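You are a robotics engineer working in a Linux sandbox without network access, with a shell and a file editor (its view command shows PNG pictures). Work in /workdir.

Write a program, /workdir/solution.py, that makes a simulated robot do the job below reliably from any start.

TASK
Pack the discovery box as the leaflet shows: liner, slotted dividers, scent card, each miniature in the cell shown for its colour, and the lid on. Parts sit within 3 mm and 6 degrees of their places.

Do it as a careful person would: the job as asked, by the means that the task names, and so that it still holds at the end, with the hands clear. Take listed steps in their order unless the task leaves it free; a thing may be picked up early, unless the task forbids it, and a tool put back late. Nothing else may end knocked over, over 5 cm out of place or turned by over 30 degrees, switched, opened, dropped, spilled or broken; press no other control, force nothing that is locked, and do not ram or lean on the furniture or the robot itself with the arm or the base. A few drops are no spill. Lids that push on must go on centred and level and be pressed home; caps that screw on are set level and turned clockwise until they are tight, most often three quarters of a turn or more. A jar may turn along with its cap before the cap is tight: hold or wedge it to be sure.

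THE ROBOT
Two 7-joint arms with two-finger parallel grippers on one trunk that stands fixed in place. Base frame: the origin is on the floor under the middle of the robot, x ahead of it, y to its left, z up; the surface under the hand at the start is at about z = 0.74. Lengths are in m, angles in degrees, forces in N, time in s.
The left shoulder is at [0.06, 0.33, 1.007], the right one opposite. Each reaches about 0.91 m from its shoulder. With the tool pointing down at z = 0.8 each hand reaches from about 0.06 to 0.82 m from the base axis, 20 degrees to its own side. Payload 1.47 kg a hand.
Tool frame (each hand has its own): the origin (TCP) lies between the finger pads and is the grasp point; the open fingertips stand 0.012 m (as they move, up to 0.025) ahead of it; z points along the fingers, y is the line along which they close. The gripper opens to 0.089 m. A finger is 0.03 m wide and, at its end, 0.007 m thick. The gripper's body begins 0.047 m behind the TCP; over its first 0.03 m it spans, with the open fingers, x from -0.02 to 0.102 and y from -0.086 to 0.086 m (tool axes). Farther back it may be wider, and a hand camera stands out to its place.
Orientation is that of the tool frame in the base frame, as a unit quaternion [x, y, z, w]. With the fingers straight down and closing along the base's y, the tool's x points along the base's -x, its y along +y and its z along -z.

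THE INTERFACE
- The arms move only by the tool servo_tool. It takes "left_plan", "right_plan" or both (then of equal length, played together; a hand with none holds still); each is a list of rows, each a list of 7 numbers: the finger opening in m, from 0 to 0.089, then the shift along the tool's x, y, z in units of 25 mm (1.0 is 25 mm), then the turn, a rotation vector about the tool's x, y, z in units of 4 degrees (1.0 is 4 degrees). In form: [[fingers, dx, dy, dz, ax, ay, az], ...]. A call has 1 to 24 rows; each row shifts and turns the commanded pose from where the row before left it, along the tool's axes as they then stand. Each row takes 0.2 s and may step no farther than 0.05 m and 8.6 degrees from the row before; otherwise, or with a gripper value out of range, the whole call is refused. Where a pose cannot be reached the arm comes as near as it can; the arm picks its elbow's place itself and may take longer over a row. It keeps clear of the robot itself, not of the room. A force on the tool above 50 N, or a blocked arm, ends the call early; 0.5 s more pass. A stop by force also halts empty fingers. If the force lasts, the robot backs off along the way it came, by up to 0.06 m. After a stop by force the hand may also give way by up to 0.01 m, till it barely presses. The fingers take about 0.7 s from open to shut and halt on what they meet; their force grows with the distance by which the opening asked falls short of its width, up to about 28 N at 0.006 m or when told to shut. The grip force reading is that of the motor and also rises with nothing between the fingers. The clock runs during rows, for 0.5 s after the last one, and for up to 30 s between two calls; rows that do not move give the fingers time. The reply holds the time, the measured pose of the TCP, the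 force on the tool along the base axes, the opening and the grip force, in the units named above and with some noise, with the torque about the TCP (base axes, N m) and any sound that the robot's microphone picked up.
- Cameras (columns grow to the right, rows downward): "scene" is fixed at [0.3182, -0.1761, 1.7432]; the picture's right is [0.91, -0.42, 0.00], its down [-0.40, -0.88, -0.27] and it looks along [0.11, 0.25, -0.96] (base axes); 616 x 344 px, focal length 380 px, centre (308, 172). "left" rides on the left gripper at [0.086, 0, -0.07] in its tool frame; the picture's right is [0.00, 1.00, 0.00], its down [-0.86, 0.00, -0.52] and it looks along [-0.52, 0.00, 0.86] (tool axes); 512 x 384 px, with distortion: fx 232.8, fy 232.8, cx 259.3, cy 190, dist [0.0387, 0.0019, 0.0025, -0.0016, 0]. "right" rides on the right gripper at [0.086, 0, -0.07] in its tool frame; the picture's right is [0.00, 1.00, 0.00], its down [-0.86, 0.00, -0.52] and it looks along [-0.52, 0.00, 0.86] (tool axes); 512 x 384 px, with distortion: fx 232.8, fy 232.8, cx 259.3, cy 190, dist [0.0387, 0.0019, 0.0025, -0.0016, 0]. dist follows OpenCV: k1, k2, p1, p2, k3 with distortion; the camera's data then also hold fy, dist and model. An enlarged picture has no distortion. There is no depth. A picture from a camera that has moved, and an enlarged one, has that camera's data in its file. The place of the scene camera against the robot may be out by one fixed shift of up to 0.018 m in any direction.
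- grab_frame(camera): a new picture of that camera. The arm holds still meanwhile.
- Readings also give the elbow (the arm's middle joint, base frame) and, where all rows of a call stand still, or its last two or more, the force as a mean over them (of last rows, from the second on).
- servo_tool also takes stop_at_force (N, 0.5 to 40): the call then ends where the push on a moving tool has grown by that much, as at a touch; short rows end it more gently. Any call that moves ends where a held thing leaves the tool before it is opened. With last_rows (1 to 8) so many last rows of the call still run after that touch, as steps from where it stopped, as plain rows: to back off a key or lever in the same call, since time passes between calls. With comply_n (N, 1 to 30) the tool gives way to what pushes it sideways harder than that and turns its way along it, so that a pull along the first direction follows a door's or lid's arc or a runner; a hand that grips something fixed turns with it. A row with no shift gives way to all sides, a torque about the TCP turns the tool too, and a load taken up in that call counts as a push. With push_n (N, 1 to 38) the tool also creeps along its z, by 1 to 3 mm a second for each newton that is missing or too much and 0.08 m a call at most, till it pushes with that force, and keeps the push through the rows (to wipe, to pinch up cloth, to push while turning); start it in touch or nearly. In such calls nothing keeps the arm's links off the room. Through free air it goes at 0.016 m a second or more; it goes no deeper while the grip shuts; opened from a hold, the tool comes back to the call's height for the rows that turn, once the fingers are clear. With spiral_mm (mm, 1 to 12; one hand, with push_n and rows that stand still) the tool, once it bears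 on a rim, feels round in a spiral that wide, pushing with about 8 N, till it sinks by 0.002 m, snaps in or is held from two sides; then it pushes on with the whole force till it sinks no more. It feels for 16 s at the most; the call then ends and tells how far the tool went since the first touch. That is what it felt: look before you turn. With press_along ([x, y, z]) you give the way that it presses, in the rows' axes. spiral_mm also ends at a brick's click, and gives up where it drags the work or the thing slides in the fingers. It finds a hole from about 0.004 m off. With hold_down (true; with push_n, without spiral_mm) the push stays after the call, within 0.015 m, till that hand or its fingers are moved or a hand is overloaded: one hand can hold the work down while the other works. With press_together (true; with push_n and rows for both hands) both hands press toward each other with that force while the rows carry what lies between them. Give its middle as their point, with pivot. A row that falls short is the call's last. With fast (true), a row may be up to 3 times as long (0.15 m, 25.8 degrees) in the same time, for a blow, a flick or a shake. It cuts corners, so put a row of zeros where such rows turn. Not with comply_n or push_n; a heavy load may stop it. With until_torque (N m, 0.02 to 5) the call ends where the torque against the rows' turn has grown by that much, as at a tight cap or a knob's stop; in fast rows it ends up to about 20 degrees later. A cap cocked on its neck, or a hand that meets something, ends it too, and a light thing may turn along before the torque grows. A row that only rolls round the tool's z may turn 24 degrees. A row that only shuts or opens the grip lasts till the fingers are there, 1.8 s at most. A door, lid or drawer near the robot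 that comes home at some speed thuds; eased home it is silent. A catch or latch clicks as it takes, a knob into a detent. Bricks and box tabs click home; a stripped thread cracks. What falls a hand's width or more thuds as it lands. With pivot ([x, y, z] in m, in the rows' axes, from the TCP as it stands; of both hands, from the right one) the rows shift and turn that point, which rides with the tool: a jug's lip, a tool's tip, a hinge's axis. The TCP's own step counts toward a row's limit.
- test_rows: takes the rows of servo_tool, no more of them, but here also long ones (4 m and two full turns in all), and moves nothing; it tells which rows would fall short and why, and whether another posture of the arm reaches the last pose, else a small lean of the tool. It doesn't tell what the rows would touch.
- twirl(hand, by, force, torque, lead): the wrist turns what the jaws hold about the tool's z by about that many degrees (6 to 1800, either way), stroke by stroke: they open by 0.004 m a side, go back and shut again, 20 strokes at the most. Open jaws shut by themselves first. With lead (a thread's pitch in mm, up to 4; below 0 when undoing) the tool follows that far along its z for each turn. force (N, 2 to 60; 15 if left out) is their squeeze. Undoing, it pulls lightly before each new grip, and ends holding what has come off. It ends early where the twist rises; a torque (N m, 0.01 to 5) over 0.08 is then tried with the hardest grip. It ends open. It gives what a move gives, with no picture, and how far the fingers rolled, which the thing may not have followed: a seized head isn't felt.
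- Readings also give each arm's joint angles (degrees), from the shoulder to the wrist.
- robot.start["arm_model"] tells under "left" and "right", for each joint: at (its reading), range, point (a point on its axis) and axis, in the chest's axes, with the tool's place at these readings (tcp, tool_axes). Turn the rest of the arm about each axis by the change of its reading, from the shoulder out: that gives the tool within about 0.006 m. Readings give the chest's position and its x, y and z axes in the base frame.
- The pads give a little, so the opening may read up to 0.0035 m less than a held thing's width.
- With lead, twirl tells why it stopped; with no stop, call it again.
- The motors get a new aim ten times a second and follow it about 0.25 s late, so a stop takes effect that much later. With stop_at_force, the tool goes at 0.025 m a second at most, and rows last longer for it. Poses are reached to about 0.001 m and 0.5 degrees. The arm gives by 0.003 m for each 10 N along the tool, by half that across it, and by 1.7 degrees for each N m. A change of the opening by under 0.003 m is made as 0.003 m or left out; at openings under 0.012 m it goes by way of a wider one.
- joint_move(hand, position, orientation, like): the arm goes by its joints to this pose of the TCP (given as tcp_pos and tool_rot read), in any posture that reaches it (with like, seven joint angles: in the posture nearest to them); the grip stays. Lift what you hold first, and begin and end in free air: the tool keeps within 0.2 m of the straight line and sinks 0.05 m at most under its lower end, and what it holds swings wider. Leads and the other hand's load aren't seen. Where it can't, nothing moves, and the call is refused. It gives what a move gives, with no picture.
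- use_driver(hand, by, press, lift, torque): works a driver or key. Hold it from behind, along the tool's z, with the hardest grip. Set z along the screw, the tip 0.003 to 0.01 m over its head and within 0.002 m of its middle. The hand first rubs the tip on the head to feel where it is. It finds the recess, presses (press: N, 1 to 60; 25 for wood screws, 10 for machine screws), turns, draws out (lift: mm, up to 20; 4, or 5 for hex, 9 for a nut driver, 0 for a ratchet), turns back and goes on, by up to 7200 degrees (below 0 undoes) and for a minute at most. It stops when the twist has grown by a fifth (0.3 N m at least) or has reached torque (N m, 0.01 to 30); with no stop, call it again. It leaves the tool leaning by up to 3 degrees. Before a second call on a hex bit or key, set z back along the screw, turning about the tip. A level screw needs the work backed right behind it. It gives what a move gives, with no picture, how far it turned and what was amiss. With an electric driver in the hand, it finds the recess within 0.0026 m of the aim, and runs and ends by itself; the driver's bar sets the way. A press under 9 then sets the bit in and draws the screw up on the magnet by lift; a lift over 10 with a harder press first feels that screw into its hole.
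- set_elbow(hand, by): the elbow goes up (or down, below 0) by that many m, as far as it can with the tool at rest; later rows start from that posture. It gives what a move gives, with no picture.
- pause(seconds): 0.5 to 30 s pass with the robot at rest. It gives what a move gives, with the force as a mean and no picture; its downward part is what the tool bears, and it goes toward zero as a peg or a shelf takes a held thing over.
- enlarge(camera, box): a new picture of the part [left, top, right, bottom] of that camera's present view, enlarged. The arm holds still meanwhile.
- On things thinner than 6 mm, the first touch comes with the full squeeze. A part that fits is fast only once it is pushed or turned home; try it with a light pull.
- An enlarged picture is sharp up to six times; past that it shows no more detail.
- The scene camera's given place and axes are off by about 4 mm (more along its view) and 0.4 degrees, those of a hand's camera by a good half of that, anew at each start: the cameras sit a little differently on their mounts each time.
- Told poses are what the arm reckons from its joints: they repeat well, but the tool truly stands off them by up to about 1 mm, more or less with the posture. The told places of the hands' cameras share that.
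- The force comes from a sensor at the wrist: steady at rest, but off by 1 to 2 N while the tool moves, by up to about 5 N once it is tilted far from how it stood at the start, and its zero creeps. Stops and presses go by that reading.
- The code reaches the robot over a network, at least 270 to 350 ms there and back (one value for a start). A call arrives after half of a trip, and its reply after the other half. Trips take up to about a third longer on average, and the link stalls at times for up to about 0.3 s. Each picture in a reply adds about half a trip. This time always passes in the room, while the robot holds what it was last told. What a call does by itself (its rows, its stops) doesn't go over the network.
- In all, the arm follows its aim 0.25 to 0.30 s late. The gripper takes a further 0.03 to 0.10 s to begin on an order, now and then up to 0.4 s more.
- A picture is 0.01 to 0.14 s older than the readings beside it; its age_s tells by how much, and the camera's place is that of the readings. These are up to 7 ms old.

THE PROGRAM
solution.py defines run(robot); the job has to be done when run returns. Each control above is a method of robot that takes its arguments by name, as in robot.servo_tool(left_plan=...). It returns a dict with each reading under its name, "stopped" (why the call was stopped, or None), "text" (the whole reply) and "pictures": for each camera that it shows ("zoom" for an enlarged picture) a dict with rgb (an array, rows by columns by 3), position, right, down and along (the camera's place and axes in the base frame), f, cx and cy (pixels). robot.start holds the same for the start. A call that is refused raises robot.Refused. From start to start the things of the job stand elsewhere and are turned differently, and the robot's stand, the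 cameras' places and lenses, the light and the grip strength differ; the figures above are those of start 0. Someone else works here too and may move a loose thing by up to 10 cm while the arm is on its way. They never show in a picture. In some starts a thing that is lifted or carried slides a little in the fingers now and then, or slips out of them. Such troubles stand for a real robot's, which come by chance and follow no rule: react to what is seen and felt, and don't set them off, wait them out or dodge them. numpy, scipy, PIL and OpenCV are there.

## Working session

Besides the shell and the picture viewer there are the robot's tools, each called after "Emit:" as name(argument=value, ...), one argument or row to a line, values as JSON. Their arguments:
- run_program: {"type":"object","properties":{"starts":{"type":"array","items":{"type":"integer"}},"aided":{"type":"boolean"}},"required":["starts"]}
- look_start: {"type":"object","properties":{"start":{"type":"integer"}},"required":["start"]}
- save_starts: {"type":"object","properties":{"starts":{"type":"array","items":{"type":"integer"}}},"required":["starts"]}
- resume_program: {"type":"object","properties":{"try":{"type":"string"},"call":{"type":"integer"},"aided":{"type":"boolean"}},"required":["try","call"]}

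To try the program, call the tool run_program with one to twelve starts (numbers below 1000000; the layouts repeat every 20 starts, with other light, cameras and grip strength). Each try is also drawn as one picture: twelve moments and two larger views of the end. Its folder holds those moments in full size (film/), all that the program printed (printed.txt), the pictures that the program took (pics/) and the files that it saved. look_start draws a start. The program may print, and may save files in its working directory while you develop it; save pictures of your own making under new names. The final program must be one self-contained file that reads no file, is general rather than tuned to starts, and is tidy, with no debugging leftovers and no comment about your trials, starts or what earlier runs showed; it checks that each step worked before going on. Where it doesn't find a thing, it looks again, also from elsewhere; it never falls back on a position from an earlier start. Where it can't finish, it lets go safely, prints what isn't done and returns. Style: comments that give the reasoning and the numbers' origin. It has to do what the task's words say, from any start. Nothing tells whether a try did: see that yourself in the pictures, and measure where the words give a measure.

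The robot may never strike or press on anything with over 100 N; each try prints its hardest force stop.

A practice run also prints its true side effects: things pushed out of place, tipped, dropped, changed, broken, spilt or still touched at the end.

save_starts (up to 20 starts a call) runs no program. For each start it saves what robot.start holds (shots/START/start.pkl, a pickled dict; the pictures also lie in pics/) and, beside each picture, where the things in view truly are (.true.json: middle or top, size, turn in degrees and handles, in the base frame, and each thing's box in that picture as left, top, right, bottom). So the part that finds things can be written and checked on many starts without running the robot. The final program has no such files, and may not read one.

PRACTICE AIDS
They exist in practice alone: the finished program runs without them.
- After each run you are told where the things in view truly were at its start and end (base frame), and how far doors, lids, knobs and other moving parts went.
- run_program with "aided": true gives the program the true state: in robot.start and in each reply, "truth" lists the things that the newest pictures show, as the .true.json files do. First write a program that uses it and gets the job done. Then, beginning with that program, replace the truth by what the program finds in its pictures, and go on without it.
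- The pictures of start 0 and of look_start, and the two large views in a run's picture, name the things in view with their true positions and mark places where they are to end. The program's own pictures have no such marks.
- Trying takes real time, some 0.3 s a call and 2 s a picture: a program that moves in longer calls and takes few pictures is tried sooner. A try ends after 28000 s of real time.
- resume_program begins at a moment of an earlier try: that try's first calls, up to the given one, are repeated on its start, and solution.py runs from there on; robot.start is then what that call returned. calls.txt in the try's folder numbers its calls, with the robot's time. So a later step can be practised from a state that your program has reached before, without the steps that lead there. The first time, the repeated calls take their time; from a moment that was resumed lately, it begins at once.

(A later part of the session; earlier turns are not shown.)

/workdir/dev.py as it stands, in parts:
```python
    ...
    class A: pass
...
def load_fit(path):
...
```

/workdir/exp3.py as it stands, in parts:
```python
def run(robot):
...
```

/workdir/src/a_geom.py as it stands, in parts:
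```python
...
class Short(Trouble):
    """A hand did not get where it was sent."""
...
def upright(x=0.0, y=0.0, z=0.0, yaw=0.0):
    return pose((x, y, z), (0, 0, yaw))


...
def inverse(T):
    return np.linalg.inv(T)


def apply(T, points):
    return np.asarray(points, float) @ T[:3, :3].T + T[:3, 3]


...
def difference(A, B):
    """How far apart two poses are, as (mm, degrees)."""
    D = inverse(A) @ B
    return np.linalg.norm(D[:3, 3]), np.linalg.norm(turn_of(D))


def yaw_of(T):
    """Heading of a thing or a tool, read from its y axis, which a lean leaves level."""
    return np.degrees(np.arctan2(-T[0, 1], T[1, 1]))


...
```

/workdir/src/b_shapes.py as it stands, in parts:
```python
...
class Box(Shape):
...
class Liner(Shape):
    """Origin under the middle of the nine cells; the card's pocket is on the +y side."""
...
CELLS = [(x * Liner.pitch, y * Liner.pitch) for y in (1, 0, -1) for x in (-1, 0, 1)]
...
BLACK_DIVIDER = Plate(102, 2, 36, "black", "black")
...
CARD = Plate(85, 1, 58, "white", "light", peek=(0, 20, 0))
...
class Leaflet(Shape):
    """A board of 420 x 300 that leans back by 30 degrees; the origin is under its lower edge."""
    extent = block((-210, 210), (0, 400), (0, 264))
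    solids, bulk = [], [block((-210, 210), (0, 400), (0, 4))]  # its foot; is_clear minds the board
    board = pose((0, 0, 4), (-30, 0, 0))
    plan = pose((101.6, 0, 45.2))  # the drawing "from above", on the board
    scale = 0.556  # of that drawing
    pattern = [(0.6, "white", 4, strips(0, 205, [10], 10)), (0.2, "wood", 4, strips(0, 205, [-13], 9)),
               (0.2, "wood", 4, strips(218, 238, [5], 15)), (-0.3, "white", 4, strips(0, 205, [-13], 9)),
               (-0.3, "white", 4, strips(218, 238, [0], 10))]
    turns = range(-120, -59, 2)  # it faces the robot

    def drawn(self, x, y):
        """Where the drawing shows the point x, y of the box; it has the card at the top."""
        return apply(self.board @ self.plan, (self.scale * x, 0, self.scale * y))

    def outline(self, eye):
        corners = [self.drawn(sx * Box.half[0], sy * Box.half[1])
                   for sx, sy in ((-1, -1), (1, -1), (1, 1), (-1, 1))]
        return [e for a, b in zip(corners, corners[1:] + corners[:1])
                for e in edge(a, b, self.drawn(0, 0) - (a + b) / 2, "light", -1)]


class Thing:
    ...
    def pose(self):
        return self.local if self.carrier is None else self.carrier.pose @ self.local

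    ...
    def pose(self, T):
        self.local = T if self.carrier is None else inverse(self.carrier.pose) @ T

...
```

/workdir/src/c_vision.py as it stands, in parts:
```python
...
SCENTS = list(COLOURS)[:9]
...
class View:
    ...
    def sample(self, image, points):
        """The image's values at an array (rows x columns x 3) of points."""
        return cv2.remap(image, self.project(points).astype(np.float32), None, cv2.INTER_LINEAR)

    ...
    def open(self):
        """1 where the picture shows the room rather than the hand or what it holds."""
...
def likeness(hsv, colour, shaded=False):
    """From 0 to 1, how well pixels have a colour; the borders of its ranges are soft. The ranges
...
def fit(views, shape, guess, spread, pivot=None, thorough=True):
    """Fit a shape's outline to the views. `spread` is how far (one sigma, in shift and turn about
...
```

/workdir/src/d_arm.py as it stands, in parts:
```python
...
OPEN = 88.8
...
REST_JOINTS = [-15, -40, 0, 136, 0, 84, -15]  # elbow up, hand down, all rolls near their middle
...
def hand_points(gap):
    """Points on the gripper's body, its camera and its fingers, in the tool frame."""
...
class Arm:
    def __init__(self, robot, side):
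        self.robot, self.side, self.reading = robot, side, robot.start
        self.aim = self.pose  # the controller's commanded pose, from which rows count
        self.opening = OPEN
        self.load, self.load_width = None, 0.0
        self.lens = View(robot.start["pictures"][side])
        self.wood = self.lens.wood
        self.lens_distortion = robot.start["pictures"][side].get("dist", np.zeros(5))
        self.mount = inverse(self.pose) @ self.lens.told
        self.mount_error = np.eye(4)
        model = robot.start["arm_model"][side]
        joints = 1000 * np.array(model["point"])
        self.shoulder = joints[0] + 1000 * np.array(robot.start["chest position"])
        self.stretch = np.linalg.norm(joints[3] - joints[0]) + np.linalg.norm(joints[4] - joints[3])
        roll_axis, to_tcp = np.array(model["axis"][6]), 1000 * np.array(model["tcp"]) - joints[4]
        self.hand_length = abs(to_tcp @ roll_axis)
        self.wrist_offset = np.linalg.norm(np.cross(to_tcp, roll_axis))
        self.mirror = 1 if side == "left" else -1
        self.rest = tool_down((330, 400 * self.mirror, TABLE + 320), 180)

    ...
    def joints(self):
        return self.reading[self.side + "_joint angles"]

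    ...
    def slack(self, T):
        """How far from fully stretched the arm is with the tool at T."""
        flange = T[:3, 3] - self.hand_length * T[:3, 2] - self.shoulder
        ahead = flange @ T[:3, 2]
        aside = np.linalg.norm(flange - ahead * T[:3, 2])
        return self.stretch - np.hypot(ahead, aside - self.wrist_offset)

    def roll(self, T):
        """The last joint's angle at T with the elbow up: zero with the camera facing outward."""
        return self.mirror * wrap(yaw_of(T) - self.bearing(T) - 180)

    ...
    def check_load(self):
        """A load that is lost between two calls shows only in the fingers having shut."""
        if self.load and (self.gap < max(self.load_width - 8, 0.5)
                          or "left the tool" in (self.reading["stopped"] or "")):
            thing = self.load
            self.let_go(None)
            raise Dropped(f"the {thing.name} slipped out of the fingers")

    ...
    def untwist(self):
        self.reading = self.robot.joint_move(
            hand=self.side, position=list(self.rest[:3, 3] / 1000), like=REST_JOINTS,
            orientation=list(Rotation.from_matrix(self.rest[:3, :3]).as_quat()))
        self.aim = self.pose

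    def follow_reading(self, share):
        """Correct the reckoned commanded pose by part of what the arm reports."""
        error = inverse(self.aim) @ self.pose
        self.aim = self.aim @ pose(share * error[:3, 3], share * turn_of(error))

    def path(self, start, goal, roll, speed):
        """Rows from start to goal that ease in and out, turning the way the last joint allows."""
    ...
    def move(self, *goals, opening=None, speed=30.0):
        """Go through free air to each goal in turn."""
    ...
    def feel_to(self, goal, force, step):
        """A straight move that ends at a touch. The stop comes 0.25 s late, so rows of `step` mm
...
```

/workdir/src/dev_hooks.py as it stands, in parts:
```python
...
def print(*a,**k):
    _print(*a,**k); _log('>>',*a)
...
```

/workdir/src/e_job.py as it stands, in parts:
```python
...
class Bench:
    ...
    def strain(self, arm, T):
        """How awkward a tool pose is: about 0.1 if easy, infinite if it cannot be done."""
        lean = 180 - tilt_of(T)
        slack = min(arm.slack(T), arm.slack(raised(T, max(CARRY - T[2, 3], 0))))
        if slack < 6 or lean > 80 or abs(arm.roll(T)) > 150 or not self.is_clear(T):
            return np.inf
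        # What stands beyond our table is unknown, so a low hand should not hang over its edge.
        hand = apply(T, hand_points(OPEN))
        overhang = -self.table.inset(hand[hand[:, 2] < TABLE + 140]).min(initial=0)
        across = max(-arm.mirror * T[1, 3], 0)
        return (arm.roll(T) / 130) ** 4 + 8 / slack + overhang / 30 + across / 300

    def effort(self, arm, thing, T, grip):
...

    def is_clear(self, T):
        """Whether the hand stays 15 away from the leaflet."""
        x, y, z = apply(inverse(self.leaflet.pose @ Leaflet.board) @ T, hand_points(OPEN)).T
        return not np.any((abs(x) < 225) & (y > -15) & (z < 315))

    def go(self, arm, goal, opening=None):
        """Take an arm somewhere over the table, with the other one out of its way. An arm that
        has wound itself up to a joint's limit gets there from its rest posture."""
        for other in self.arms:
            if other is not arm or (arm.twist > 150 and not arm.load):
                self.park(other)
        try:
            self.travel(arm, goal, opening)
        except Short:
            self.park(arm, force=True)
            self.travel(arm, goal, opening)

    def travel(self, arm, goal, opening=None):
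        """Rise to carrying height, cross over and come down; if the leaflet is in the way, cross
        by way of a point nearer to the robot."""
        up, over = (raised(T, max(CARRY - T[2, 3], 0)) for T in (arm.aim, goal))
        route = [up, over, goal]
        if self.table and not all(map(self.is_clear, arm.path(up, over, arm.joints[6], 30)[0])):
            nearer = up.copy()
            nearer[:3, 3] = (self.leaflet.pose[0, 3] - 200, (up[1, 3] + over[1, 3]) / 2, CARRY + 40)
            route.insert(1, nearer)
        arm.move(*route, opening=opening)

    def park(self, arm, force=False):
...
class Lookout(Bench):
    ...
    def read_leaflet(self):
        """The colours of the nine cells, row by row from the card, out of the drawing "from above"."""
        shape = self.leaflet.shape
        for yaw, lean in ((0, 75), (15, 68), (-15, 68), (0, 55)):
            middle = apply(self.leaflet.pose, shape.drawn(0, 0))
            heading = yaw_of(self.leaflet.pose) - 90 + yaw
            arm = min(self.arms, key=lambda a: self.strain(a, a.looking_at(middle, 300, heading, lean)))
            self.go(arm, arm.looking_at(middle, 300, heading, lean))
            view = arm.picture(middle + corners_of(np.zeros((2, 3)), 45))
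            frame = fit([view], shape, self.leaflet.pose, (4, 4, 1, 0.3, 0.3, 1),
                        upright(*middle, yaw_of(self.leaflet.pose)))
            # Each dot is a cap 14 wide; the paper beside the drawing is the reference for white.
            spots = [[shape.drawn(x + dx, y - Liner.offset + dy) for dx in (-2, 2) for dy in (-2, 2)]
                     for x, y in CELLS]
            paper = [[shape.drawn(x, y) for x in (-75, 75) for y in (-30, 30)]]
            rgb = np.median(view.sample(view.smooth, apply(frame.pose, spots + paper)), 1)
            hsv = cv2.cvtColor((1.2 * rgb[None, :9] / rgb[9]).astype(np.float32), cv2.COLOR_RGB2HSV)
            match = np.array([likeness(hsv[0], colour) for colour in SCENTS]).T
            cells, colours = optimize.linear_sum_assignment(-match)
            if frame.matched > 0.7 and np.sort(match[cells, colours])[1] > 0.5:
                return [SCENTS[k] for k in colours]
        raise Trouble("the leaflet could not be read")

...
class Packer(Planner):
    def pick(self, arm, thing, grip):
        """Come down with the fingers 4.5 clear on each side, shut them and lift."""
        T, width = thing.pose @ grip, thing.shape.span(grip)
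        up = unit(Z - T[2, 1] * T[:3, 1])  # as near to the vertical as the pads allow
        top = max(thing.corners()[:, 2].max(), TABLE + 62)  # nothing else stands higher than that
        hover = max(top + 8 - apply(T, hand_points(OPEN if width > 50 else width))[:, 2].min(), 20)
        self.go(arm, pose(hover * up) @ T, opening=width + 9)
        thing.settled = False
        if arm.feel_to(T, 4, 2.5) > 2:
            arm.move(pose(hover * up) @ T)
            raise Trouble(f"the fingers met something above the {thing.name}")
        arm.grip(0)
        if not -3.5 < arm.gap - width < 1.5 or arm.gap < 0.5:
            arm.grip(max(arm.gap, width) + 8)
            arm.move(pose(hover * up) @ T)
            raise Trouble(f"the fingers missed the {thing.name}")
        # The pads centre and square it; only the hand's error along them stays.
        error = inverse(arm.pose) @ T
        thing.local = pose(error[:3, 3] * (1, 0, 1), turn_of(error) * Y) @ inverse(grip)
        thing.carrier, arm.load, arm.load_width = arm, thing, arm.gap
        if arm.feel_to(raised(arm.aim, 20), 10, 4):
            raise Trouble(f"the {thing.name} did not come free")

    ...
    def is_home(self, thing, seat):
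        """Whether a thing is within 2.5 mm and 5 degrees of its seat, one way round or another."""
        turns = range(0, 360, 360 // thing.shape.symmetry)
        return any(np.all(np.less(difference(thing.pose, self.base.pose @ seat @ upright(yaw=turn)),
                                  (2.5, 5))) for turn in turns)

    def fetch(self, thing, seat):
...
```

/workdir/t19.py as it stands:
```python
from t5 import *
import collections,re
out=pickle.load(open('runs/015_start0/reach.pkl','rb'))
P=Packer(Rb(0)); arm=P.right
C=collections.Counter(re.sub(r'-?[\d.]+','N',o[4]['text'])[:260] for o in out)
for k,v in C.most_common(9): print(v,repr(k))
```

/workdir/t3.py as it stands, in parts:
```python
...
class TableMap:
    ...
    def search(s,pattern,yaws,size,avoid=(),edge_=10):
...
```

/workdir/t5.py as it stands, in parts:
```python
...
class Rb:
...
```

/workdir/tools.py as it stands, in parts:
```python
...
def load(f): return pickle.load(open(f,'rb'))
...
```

```bash
cd /workdir; cat >> t19.py <<'E'
import matplotlib
E
sed -i '$d' t19.py; cat > t20.py <<'E'
from t5 import *
import re
out=pickle.load(open('runs/015_start0/reach.pkl','rb'))
P=Packer(Rb(0)); arm=P.right
print(arm.hand_length,arm.wrist_offset,arm.stretch)
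im=np.full((900,1400,3),255,np.uint8)
for p,yaw,lean,T,r in out:
    fl=T[:3,3]-arm.hand_length*T[:3,2]
    t=r['text']; ok=t.startswith('every')
    body='body' in t
    col=(0,160,0) if ok else (0,0,255) if body else (255,0,0)
    u=(int(450-fl[1]*0.8-200),int(700-fl[0]))
    cv2.circle(im,u,3 if ok else 6,col,-1)
    if not ok:
        m=re.search(r'row \d: (.*?); short by (\S+)',t)
        if not body and fl[0]>180: print(np.round(p),round(yaw),lean,'fl',fl.round(),'roll',round(arm.roll(T)),m and m.groups()[0][:18],m and m.group(2),'other' if 'another posture' in t else '')
    d=fl-arm.shoulder
    cv2.circle(im,(int(750+np.hypot(*d[:2])),int(450-d[2])),3 if ok else 6,col,-1)
for x in range(-100,700,100): cv2.line(im,(0,700-x),(740,700-x),(200,200,200)); cv2.putText(im,str(x),(0,700-x),0,0.4,(0,0,0))
for y in range(-600,400,100): cv2.line(im,(int(250-y*0.8),0),(int(250-y*0.8),900),(200,200,200)); cv2.putText(im,str(y),(int(250-y*0.8),880),0,0.4,(0,0,0))
for r in range(0,700,100): cv2.line(im,(750+r,0),(750+r,900),(200,200,200))
cv2.imwrite('v/a.png',cv2.resize(im,None,fx=0.7,fy=0.7,interpolation=cv2.INTER_AREA))
E
python3 t20.py
```

```text
246.83058999999997 76.02324987164388 648.7986143275334
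[ 183. -537.  760.] 69 55 fl [ 256. -349.  902.] roll 52 joint 2, 4 at its  0.105 other
[255. -26. 800.] 261 55 fl [ 224. -226.  942.] roll -24 joint 2, 4 at its  0.087 other
[ 185. -282.  760.] 137 0 fl [ 185. -282. 1007.] roll 64 joint 2, 4 at its  0.019 
[ 200. -527.  760.] 89 55 fl [ 202. -324.  902.] roll 36 joint 2, 4 at its  0.11 other
[ 193. -310.  760.] 268 0 fl [ 193. -310. 1007.] roll -80 joint 2, 4 at its  0.061 
[ 318. -165.  900.] 232 55 fl [ 192. -323. 1042.] roll -19 joint 2, 4 at its  0.027 other
[ 181. -353.  760.] 260 0 fl [ 181. -353. 1007.] roll -91 joint 2, 4 at its  0.014 
```

View /workdir/v/a.png

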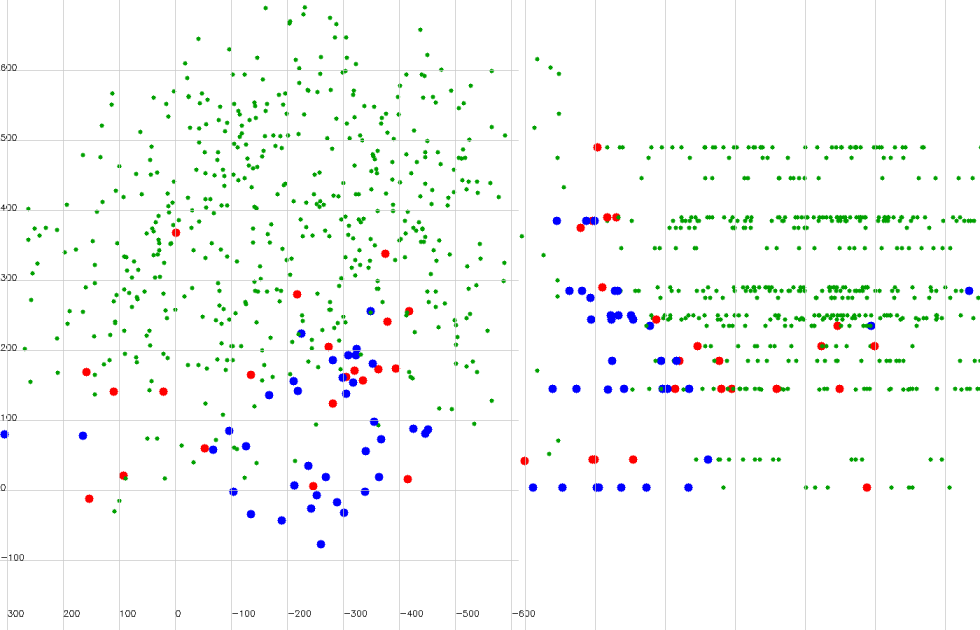

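```bash
cd /workdir; cat > t20.py <<'E'
from t5 import *
import re
out=pickle.load(open('runs/015_start0/reach.pkl','rb'))
P=Packer(Rb(0)); arm=P.right
def room(T):
    fl=T[:3,3]-arm.hand_length*T[:3,2]-arm.shoulder
    tip=T[:3,3]-arm.shoulder
    return min(np.hypot(*fl[:2])-190+0.45*min(fl[2],0), T[0,3]-250, fl[0]+arm.shoulder[0]-170)
n=0
for p,yaw,lean,T,r in out:
    t=r['text']; ok=t.startswith('every'); fl=T[:3,3]-arm.hand_length*T[:3,2]
    if not ok and room(T)>-20: print(np.round(p),round(yaw),lean,fl.round(),round(room(T)),round(arm.roll(T)),t[27:110])
print(sum(o[4]['text'].startswith('every') and room(o[3])<0 for o in out), sum(room(o[3])>=0 for o in out))
E
python3 t20.py
```

```text
[ 251. -133. 1000.] 268 90 [ 241. -380. 1000.] -6 -42 : row 3, 4 (row 3: the arm would meet the robot's body; short by 0.031 m and 13.0 d
115 383
```

```bash
cd /workdir; cp -r src old/src_015; python3 - <<'E'
import re
def sub(f,a,b,n=1):
    s=open(f).read(); assert s.count(a)>=1,(f,a); open(f,'w').write(s.replace(a,b,n))
d='src/d_arm.py'; e='src/e_job.py'; c='src/c_vision.py'; b='src/b_shapes.py'
sub(d,'''        """How far from fully stretched the arm is with the tool at T."""
        flange = T[:3, 3] - self.hand_length * T[:3, 2] - self.shoulder
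        ahead = flange @ T[:3, 2]
        aside = np.linalg.norm(flange - ahead * T[:3, 2])
        return self.stretch - np.hypot(ahead, aside - self.wrist_offset)
''','''        """How far the arm is from fully stretched with the tool at T, or from folding up against
        itself or the trunk; the latter bounds are those that test_rows gives."""
        wrist = T[:3, 3] - self.hand_length * T[:3, 2] - self.shoulder
        ahead = wrist @ T[:3, 2]
        aside = np.linalg.norm(wrist - ahead * T[:3, 2])
        return min(self.stretch - np.hypot(ahead, aside - self.wrist_offset),
                   np.hypot(*wrist[:2]) - 190 + 0.45 * min(wrist[2], 0), wrist[0] - 110, T[0, 3] - 210)
''')
sub(d,'''        self.load, self.load_width = None, 0.0
''','''        self.load, self.load_width = None, 0.0
        self.mishaps = []  # tool poses that it did not get to
''')
sub(d,'''        self.reading = self.robot.joint_move(
            hand=self.side, position=list(self.rest[:3, 3] / 1000), like=REST_JOINTS,
            orientation=list(Rotation.from_matrix(self.rest[:3, :3]).as_quat()))
        self.aim = self.pose
''','''        try:
            self.reading = self.robot.joint_move(
                hand=self.side, position=list(self.rest[:3, 3] / 1000), like=REST_JOINTS,
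                orientation=list(Rotation.from_matrix(self.rest[:3, :3]).as_quat()))
        except self.robot.Refused as reason:
            raise Short(f"the {self.side} arm cannot go to rest ({reason})") from None
        self.aim = self.pose
        self.check_load()
''')
sub(e,'''        if slack < 6 or lean > 80 or abs(arm.roll(T)) > 150 or not self.is_clear(T):
            return np.inf
''','''        if slack < 6 or lean > 80 or abs(arm.roll(T)) > 150 or (room := self.leaflet_room(T)) < 4:
            return np.inf
''')
sub(e,'''        return (arm.roll(T) / 130) ** 4 + 8 / slack + overhang / 30 + across / 300
''','''        mishaps = sum(is_near(T, old, 25, 20) for old in arm.mishaps)
        return ((arm.roll(T) / 130) ** 4 + 8 / slack + overhang / 30 + across / 300
                + max(18 - room, 0) / 2 + 6 * mishaps)
''')
sub(e,'''    def is_clear(self, T):
        """Whether the hand stays 15 away from the leaflet."""
        x, y, z = apply(inverse(self.leaflet.pose @ Leaflet.board) @ T, hand_points(OPEN)).T
        return not np.any((abs(x) < 225) & (y > -15) & (z < 315))
''','''    def leaflet_room(self, T):
        """How far the hand stays from the leaflet's board and what props it up."""
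        x, y, z = apply(inverse(self.leaflet.pose @ Leaflet.board) @ T, hand_points(OPEN)).T
        return np.maximum.reduce([abs(x) - 210, -y, z - 300]).min()
''')
sub(b,'its foot; is_clear minds the board','only its foot')
sub(e,'''        except Short:
            self.park(arm, force=True)
            self.travel(arm, goal, opening)

''','''        except Short:
            self.park(arm, force=True)
            arm.mishaps.append(goal)
            self.travel(arm, goal, opening)
            arm.mishaps.pop()

''')
sub(e,'''        if self.table and not all(map(self.is_clear, arm.path(up, over, arm.joints[6], 30)[0])):
''','''        if self.table and min(map(self.leaflet_room, arm.path(up, over, arm.joints[6], 30)[0])) < 15:
''')
sub('src/a_geom.py','''def yaw_of(T):''','''def is_near(A, B, distance, angle):
    return np.linalg.norm(A[:3, 3] - B[:3, 3]) < distance and difference(A, B)[1] < angle


def yaw_of(T):''')
sub(e,'''        turns = range(0, 360, 360 // thing.shape.symmetry)
        return any(np.all(np.less(difference(thing.pose, self.base.pose @ seat @ upright(yaw=turn)),
                                  (2.5, 5))) for turn in turns)
''','''        return any(is_near(thing.pose, self.base.pose @ seat @ upright(yaw=turn), 2.5, 5)
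                   for turn in range(0, 360, 360 // thing.shape.symmetry))
''')
sub(e,'''        if arm.feel_to(T, 4, 2.5) > 2:
            arm.move(pose(hover * up) @ T)
''','''        if arm.feel_to(T, 4, 2.5) > 2:
            arm.mishaps.append(T)
            arm.move(pose(hover * up) @ T)
''')
sub(e,'''                return [SCENTS[k] for k in colours]
''','''                self.leaflet.pose = frame.pose
                return [SCENTS[k] for k in colours]
''')
E
grep -n "fit001" runs/01[34]*/log.txt | cut -c1-200; cat t14.py; ls runs/014*/fits/*Fallen.pkl | wc -l; grep -h "fallen" runs/014_start14[01]/log.txt runs/014_start152/log.txt | sed 's/d=\[[^]]*\]//' | cut -c1-190
```

```text
runs/013_start120/log.txt:17:   fit001 Leaflet m=0.50 n=106 [752.0 105.5 740.8 yaw -88.6 tilt 0.1] d=[-1.25, -1.02, -0.05, 0.0, 0.07, -0.59] 
runs/013_start121/log.txt:17:   fit001 Leaflet m=1.00 n=106 [650.7 31.5 742.5 yaw -91.1 tilt 0.2] d=[0.25, -3.6, 2.03, -0.07, -0.13, 0.92] 
runs/013_start122/log.txt:17:   fit001 Leaflet m=0.96 n=106 [808.9 97.0 743.1 yaw -88.0 tilt 0.1] d=[-3.32, -9.0, 2.37, -0.1, 0.02, -0.03] 
runs/013_start126/log.txt:17:   fit001 Leaflet m=1.00 n=106 [797.8 145.6 742.0 yaw -86.0 tilt 0.1] d=[2.4, -0.28, 1.28, -0.05, -0.02, 0.03] 
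runs/014_start140/log.txt:17:   fit001 Leaflet m=1.00 n=106 [750.3 101.3 742.7 yaw -89.4 tilt 0.1] d=[2.35, -0.54, 1.84, -0.05, -0.07, 0.63] 
runs/014_start141/log.txt:17:   fit001 Leaflet m=1.00 n=106 [652.9 29.5 740.1 yaw -91.2 tilt 0.1] d=[2.1, 0.41, -0.76, -0.0, -0.09, 0.82] 
runs/014_start142/log.txt:17:   fit001 Leaflet m=1.00 n=106 [808.3 92.2 743.9 yaw -88.0 tilt 0.1] d=[1.64, -5.76, 2.84, -0.13, -0.02, -0.04] 
runs/014_start152/log.txt:17:   fit001 Leaflet m=1.00 n=106 [757.9 110.2 740.0 yaw -87.9 tilt 0.0] d=[-4.21, 0.21, -0.98, -0.01, -0.0, 0.1] 
import dev
from dev import *
out=[]; held=[]
for f in sorted(glob.glob(sys.argv[1])):
    d=load_fit(f); sh=d['shape']
    if d['pivot'] is not None:
        r=fit(d['views'],sh,d['guess'],(1.2,.6,1.2,.3,1.2,2.5),d['pivot']); D=inverse(d['result'])@r.pose; held.append(f'{r.matched:.2f}:{np.hypot(*D[:2,3]):.1f}:{turn_of(D)[2]:.0f}'); continue
    rs=[fit(d['views'],sh,d['guess']@upright(yaw=y+7),sh.spread,thorough=False) for y in sh.guesses]
    b=max(rs,key=lambda r:r.merit); w=[r.merit for r in rs if abs((yaw_of(r.pose)-yaw_of(b.pose)+45)%90-45)>6]
    out.append(f'{b.merit:.2f}/{max(w):.2f}({(yaw_of(d["result"])-yaw_of(b.pose)+45)%90-45:.0f})')
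print(*out); print(*held)
50
   fallen045 Miniature m=0.92 n=142 [614.0 20.5 756.6 yaw -72.2 tilt 90.0]  mid [623.  -6. 757.] axis [ 0.3  -0.95  0.  ] ['TRUE [0.622, -0.006, 0.757] yaw 137.0 tilt 90']
   fallen051 Miniature m=0.61 n=90 [672.6 128.3 751.9 yaw 8.7 tilt 2.1]  mid [674. 128. 780.] axis [ 0.04 -0.01  1.  ] ['TRUE [0.677, 0.127, 0.773] yaw -172.0 tilt 2']
   fallen052 Miniature m=0.65 n=86 [675.9 125.9 745.3 yaw 35.0 tilt 1.1]  mid [676. 126. 773.] axis [ 0.02 -0.    1.  ] ['TRUE [0.677, 0.127, 0.773] yaw -172.0 tilt 2']
   fallen053 Miniature m=0.36 n=95 [393.6 -36.7 745.8 yaw 28.7 tilt 1.5]  mid [394. -37. 774.] axis [ 0.02 -0.02  1.  ] ['TRUE [0.677, 0.127, 0.773] yaw -172.0 tilt 2']
   fallen054 Miniature m=0.35 n=102 [373.3 -83.9 764.4 yaw 79.3 tilt 22.3]  mid [381. -76. 790.] axis [0.27 0.27 0.93] ['TRUE [0.677, 0.127, 0.773] yaw -172.0 tilt 2']
   fallen055 Miniature m=0.26 n=149 [396.3 15.0 767.7 yaw -67.0 tilt 55.7]  mid [397.  -8. 783.] axis [ 0.03 -0.83  0.56] ['TRUE [0.677, 0.127, 0.773] yaw -172.0 tilt 2']
   fallen056 Miniature m=0.47 n=93 [394.6 -39.3 743.0 yaw 59.9 tilt 1.4]  mid [394. -40. 771.] axis [-0.02 -0.01  1.  ] ['TRUE [0.677, 0.127, 0.773] yaw -172.0 tilt 2']
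   fallen057 Miniature m=0.31 n=122 [373.2 -90.8 763.2 yaw 75.9 tilt 40.1]  mid [381. -75. 785.] axis [0.28 0.58 0.77] ['TRUE [0.677, 0.127, 0.773] yaw -172.0 tilt 2']
   fallen058 Miniature m=0.33 n=94 [401.3 -14.5 764.2 yaw -104.3 tilt 11.3]  mid [400. -20. 792.] axis [-0.06 -0.19  0.98] ['TRUE [0.677, 0.127, 0.773] yaw -172.0 tilt 2']
   fallen060 Miniature m=0.87 n=150 [557.5 -382.2 755.0 yaw -167.4 tilt 89.9]  mid [ 530. -388.  755.] axis [-0.98 -0.22 -0.  ] ['TRUE [0.53, -0.388, 0.755] yaw -168.0 tilt 90']
   fallen071 Miniature m=0.88 n=108 [532.4 -73.1 739.3 yaw 36.4 tilt 0.3]  mid [532. -73. 767.] axis [-0.   -0.01  1.  ] ['TRUE [0.532, -0.073, 0.768] yaw -143.0 tilt 0']
   fallen085 Miniature m=0.92 n=102 [377.4 -164.4 739.9 yaw 47.9 tilt 0.1]  mid [ 377. -164.  768.] axis [ 0. -0.  1.] ['TRUE [0.377, -0.164, 0.768] yaw 138.0 tilt 0']
   fallen048 Miniature m=0.51 n=125 [490.4 36.0 752.7 yaw -3.2 tilt 1.5]  mid [491.  35. 781.] axis [ 0.01 -0.02  1.  ] ['TRUE [0.495, 0.036, 0.774] yaw 102.0 tilt 0']
   fallen049 Miniature m=0.26 n=115 [331.3 -95.2 738.0 yaw -175.8 tilt 22.4]  mid [321. -92. 764.] axis [-0.37  0.1   0.92] ['TRUE [0.495, 0.036, 0.774] yaw 102.0 tilt 0']
   fallen050 Miniature m=0.25 n=113 [344.6 -121.8 783.2 yaw 1.2 tilt 0.7]  mid [ 344. -122.  811.] axis [-0.01  0.    1.  ] ['TRUE [0.495, 0.036, 0.774] yaw 102.0 tilt 0']
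   fallen051 Miniature m=0.22 n=123 [317.5 -118.3 760.6 yaw 1.1 tilt 1.8]  mid [ 318. -118.  789.] axis [ 0.03 -0.    1.  ] ['TRUE [0.495, 0.036, 0.774] yaw 102.0 tilt 0']
   fallen052 Miniature m=0.23 n=101 [315.1 -95.1 750.6 yaw 1.5 tilt 1.5]  mid [316. -95. 779.] axis [0.02 0.02 1.  ] ['TRUE [0.495, 0.036, 0.774] yaw 102.0 tilt 0']
   fallen053 Miniature m=0.23 n=104 [248.6 -118.4 742.6 yaw 86.8 tilt 0.6]  mid [ 248. -119.  771.] axis [-0.01 -0.01  1.  ] ['TRUE [0.495, 0.036, 0.774] yaw 102.0 tilt 0']
   fallen054 Miniature m=0.16 n=124 [343.1 -94.6 732.5 yaw 81.1 tilt 0.7]  mid [343. -95. 761.] axis [-0.01 -0.01  1.  ] ['TRUE [0.495, 0.036, 0.774] yaw 102.0 tilt 0']
   fallen055 Miniature m=0.31 n=83 [315.5 -164.7 771.5 yaw 15.3 tilt 20.4]  mid [ 323. -171.  798.] axis [ 0.27 -0.21  0.94] ['TRUE [0.495, 0.036, 0.774] yaw 102.0 tilt 0']
   fallen057 Miniature m=0.68 n=147 [555.3 -9.2 761.2 yaw 180.0 tilt 88.0]  mid [527.  -9. 760.] axis [-1.    0.   -0.04] ['TRUE [0.527, -0.009, 0.757] yaw -91.0 tilt 90']
   fallen058 Miniature m=0.69 n=145 [555.4 -9.9 754.8 yaw 178.8 tilt 89.9]  mid [527.  -9. 755.] axis [-1.    0.02 -0.  ] ['TRUE [0.527, -0.009, 0.757] yaw -91.0 tilt 90']
   fallen059 Miniature m=0.61 n=142 [555.6 -9.5 753.8 yaw 179.2 tilt 89.9]  mid [528.  -9. 754.] axis [-1.    0.01 -0.  ] ['TRUE [0.527, -0.009, 0.757] yaw -91.0 tilt 90']
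   fallen060 Miniature m=0.70 n=139 [555.3 -11.3 758.2 yaw 179.3 tilt 89.2]  mid [527. -11. 758.] axis [-1.    0.01 -0.01] ['TRUE [0.527, -0.009, 0.757] yaw -91.0 tilt 90']
   fallen061 Miniature m=0.70 n=143 [281.3 -37.1 759.8 yaw 88.8 tilt 85.8]  mid [282.  -9. 758.] axis [ 0.02  1.   -0.07] ['TRUE [0.281, -0.008, 0.755] yaw -180.0 tilt 90']
   fallen075 Miniature m=0.96 n=122 [447.9 182.9 740.3 yaw 55.5 tilt 0.2]  mid [448. 183. 768.] axis [0. 0. 1.] ['TRUE [0.448, 0.184, 0.768] yaw -35.0 tilt 0']
   fallen095 Miniature m=0.62 n=110 [343.4 -288.8 743.2 yaw -40.0 tilt 5.6]  mid [ 346. -290.  771.] axis [ 0.09 -0.03  1.  ] ['TRUE [0.347, -0.291, 0.768] yaw -35.0 tilt 0']
   fallen096 Miniature m=0.70 n=123 [348.1 -291.3 738.0 yaw 55.1 tilt 1.0]  mid [ 348. -291.  766.] axis [-0.01  0.01  1.  ] ['TRUE [0.347, -0.291, 0.768] yaw -35.0 tilt 0']
   fallen045 Miniature m=0.42 n=141 [628.9 204.4 767.6 yaw 125.1 tilt 77.7]  mid [614. 227. 762.] axis [-0.55  0.81 -0.21] ['TRUE [0.517, 0.2, 0.755] yaw -78.0 tilt 90']
   fallen046 Miniature m=0.89 n=136 [544.7 204.8 755.4 yaw -168.1 tilt 89.3]  mid [517. 199. 755.] axis [-0.98 -0.21 -0.01] ['TRUE [0.517, 0.2, 0.755] yaw -78.0 tilt 90']
   fallen053 Miniature m=0.92 n=122 [446.9 -0.7 742.0 yaw -0.5 tilt 4.6]  mid [445.  -1. 770.] axis [-0.08  0.    1.  ] ['TRUE [0.445, 0.0, 0.769] yaw -1.0 tilt 6']
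   fallen058 Miniature m=0.36 n=99 [402.1 -179.4 751.1 yaw 30.9 tilt 0.7]  mid [ 402. -179.  779.] axis [-0.01 -0.    1.  ] ['TRUE [0.604, -0.268, 0.768] yaw 165.0 tilt 53']
   fallen059 Miniature m=0.85 n=145 [582.1 -262.9 751.0 yaw -15.3 tilt 53.8]  mid [ 604. -269.  768.] axis [ 0.78 -0.21  0.59] ['TRUE [0.604, -0.268, 0.768] yaw 165.0 tilt 53']
   fallen066 Miniature m=0.47 n=83 [425.8 14.8 790.5 yaw 131.8 tilt 54.1]  mid [405.  23. 774.] axis [-0.75  0.3  -0.59] ['TRUE [0.389, 0.03, 0.755] yaw -45.0 tilt 90']
   fallen067 Miniature m=0.93 n=143 [415.0 17.7 755.6 yaw 156.3 tilt 89.3]  mid [389.  29. 755.] axis [-0.92  0.4  -0.01] ['TRUE [0.389, 0.03, 0.755] yaw -45.0 tilt 90']
   fallen073 Miniature m=0.84 n=145 [475.7 -90.1 754.4 yaw -84.7 tilt 89.7]  mid [ 478. -118.  754.] axis [ 0.09 -1.   -0.01] ['TRUE [0.478, -0.118, 0.755] yaw 4.0 tilt 90']
   fallen074 Miniature m=0.82 n=159 [389.3 26.2 754.6 yaw -91.4 tilt 89.5]  mid [389.  -2. 754.] axis [-0.02 -1.   -0.01] ['TRUE [0.388, -0.002, 0.755] yaw -1.0 tilt 90']
   fallen075 Miniature m=0.84 n=147 [389.4 26.5 755.6 yaw -91.2 tilt 88.8]  mid [389.  -1. 755.] axis [-0.02 -1.   -0.02] ['TRUE [0.388, -0.002, 0.755] yaw -1.0 tilt 90']
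   fallen076 Miniature m=0.80 n=146 [389.3 26.4 755.2 yaw -91.6 tilt 89.7]  mid [389.  -2. 755.] axis [-0.03 -1.    0.  ] ['TRUE [0.388, -0.002, 0.755] yaw -1.0 tilt 90']
   fallen077 Miniature m=0.80 n=155 [375.2 -19.5 755.9 yaw -123.4 tilt 89.0]  mid [360. -43. 755.] axis [-0.55 -0.84 -0.02] ['TRUE [0.359, -0.043, 0.755] yaw -32.0 tilt 90']
   fallen083 Miniature m=0.87 n=92 [589.7 -125.2 739.6 yaw 31.3 tilt 0.7]  mid [ 590. -125.  768.] axis [0.   0.01 1.  ] ['TRUE [0.589, -0.124, 0.768] yaw -58.0 tilt 0']
```

```bash
cd /workdir; cat > t21.py <<'E'
from dev import *
def cap_shows(views, colour, T):
    points = apply(T, [list(itertools.product((-3, 3), (-3, 3), (46, 52)))])
    return [round(float(view.sample(likeness(view.hsv, colour, True), points).mean()),1) for view in views]
def liner_pose(run,n):
    f=[f for f in sorted(glob.glob(f'runs/{run}/fits/*Liner.pkl')) if int(os.path.basename(f)[:3])<n][-1]
    return pickle.load(open(f,'rb'))['result']
def base_solids(L):
    h=16.5
    s=[(L,b) for b in Liner.solids]+[(L@upright(0,2.9,-3.5),b) for b in Box.solids]
    for T,sh in ((upright(0,h),BLACK_DIVIDER),(upright(0,-h),BLACK_DIVIDER),(upright(h,0,0,90),BLACK_DIVIDER),(upright(-h,0,0,90),BLACK_DIVIDER),(upright(0,55.85),CARD)): s+=[(L@T,b) for b in sh.solids]
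    return s
if __name__=='__main__':
  for f in sorted(glob.glob('runs/014*/fits/*Fallen.pkl')):
    d=load_fit(f); sh=d['shape']; run=f.split('/')[1]; n=int(os.path.basename(f)[:3])
    tr=[t for t in d['truth'] if t['name']==sh.colour+' miniature']
    err=np.linalg.norm(apply(d['result'],(0,0,28))-1000*np.array(tr[0]['centre'])) if tr else -1
    L=liner_pose(run,n); extra=''
    if np.linalg.norm(d['guess'][:2,3]-L[:2,3])<90:
        caps=[np.mean(cap_shows(d['views'],sh.colour,L@upright(*c))) for c in CELLS]
        for v in d['views']: v.solids=v.solids+base_solids(L)
        rs=[fit(d['views'],sh,L@upright(*c),(0.7,0.7,1,1,1,2),thorough=False) for c in CELLS]
        extra=' '.join(f'{c:.1f}/{r.merit:.2f}' for c,r in zip(caps,rs))+f" refit {fit(d['views'],sh,d['result'],(2,2,2,3,3,4)).merit:.2f}"
    if err<12 or extra or max(cap_shows(d['views'],sh.colour,d['result']))>0.6 and d['matched']>0.4: print(run[-3:],n,sh.colour,f"m={d['matched']:.2f} err={err:.0f}",cap_shows(d['views'],sh.colour,d['result']),extra)
E
python3 t21.py
```

```text
140 45 orange m=0.92 err=1 [0.8, 0.8, 1.0] 
140 51 yellow m=0.61 err=8 [0.7, 1.0, 0.8] 0.0/0.61 0.0/0.69 1.0/0.65 0.0/0.36 0.1/0.29 0.0/0.29 0.0/0.24 0.1/0.23 0.0/0.26 refit 0.57
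140 52 yellow m=0.65 err=1 [0.9, 0.9, 0.9] 0.0/0.54 0.0/0.60 0.9/0.60 0.0/0.26 0.2/0.32 0.0/0.27 0.0/0.32 0.2/0.30 0.1/0.30 refit 0.58
140 56 yellow m=0.47 err=328 [1.0, 1.0, 1.0] 
140 60 green m=0.87 err=0 [1.0, 0.8, 1.0] 
140 71 blue m=0.88 err=1 [1.0, 0.9, 1.0] 
140 85 white m=0.92 err=1 [1.0, 0.9, 0.9] 
141 48 red m=0.51 err=8 [0.8, 0.9, 0.1] 0.9/0.63 0.0/0.29 0.0/0.30 0.0/0.24 0.0/0.24 0.0/0.22 0.0/0.28 0.1/0.27 0.0/0.29 refit 0.52
141 57 orange m=0.68 err=3 [1.0, 1.0, 0.8] 0.0/0.48 0.0/0.15 0.0/0.00 0.0/0.24 0.0/0.00 0.0/0.00 0.0/0.23 0.0/0.08 0.0/0.00 refit 0.63
141 58 orange m=0.69 err=2 [0.8, 1.0, 0.6] 0.0/0.52 0.0/0.11 0.0/0.00 0.0/0.19 0.0/0.02 0.0/0.00 0.0/0.15 0.0/0.10 0.0/0.00 refit 0.61
141 59 orange m=0.61 err=3 [0.5, 0.7, 0.9] 0.0/0.58 0.0/0.15 0.0/0.00 0.0/0.20 0.0/0.09 0.0/0.00 0.0/0.24 0.0/0.04 0.0/0.00 refit 0.58
141 60 orange m=0.70 err=2 [0.7, 0.7, 1.0] 0.0/0.57 0.0/0.16 0.0/0.00 0.0/0.16 0.0/0.06 0.0/0.00 0.0/0.25 0.0/0.16 0.0/0.00 refit 0.61
141 61 orange m=0.70 err=3 [0.8, 1.0, 1.0] 
141 75 teal m=0.96 err=1 [1.0, 0.8, 1.0] 
141 95 white m=0.62 err=4 [0.8, 1.0, 0.5] 
141 96 white m=0.70 err=2 [0.5, 0.8, 0.5] 
142 49 orange m=0.67 err=1 [1.0, 0.9, 1.0] 
152 45 red m=0.42 err=100 [0.0, 0.2, 0.0] 0.0/0.35 0.0/0.34 0.0/0.29 0.0/0.23 0.0/0.24 0.0/0.27 0.0/0.26 0.0/0.34 0.0/0.35 refit 0.40
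152 46 red m=0.89 err=1 [1.0, 1.0, 1.0] 
152 53 orange m=0.92 err=1 [1.0, 0.4, 1.0] 
152 59 yellow m=0.85 err=1 [1.0, 1.0, 0.9] 
152 66 green m=0.47 err=26 [0.5, 0.9, 0.2] 
152 67 green m=0.93 err=1 [1.0, 0.8, 1.0] 
152 73 teal m=0.84 err=1 [1.0, 1.0, 1.0] 
152 74 teal m=0.82 err=1 [0.8, 0.9, 0.9] 
152 75 teal m=0.84 err=1 [1.0, 1.0, 1.0] 
152 76 teal m=0.80 err=1 [1.0, 1.0, 1.0] 
152 77 teal m=0.80 err=1 [0.9, 1.0, 1.0] 
152 83 blue m=0.87 err=1 [1.0, 0.8, 1.0] 
```

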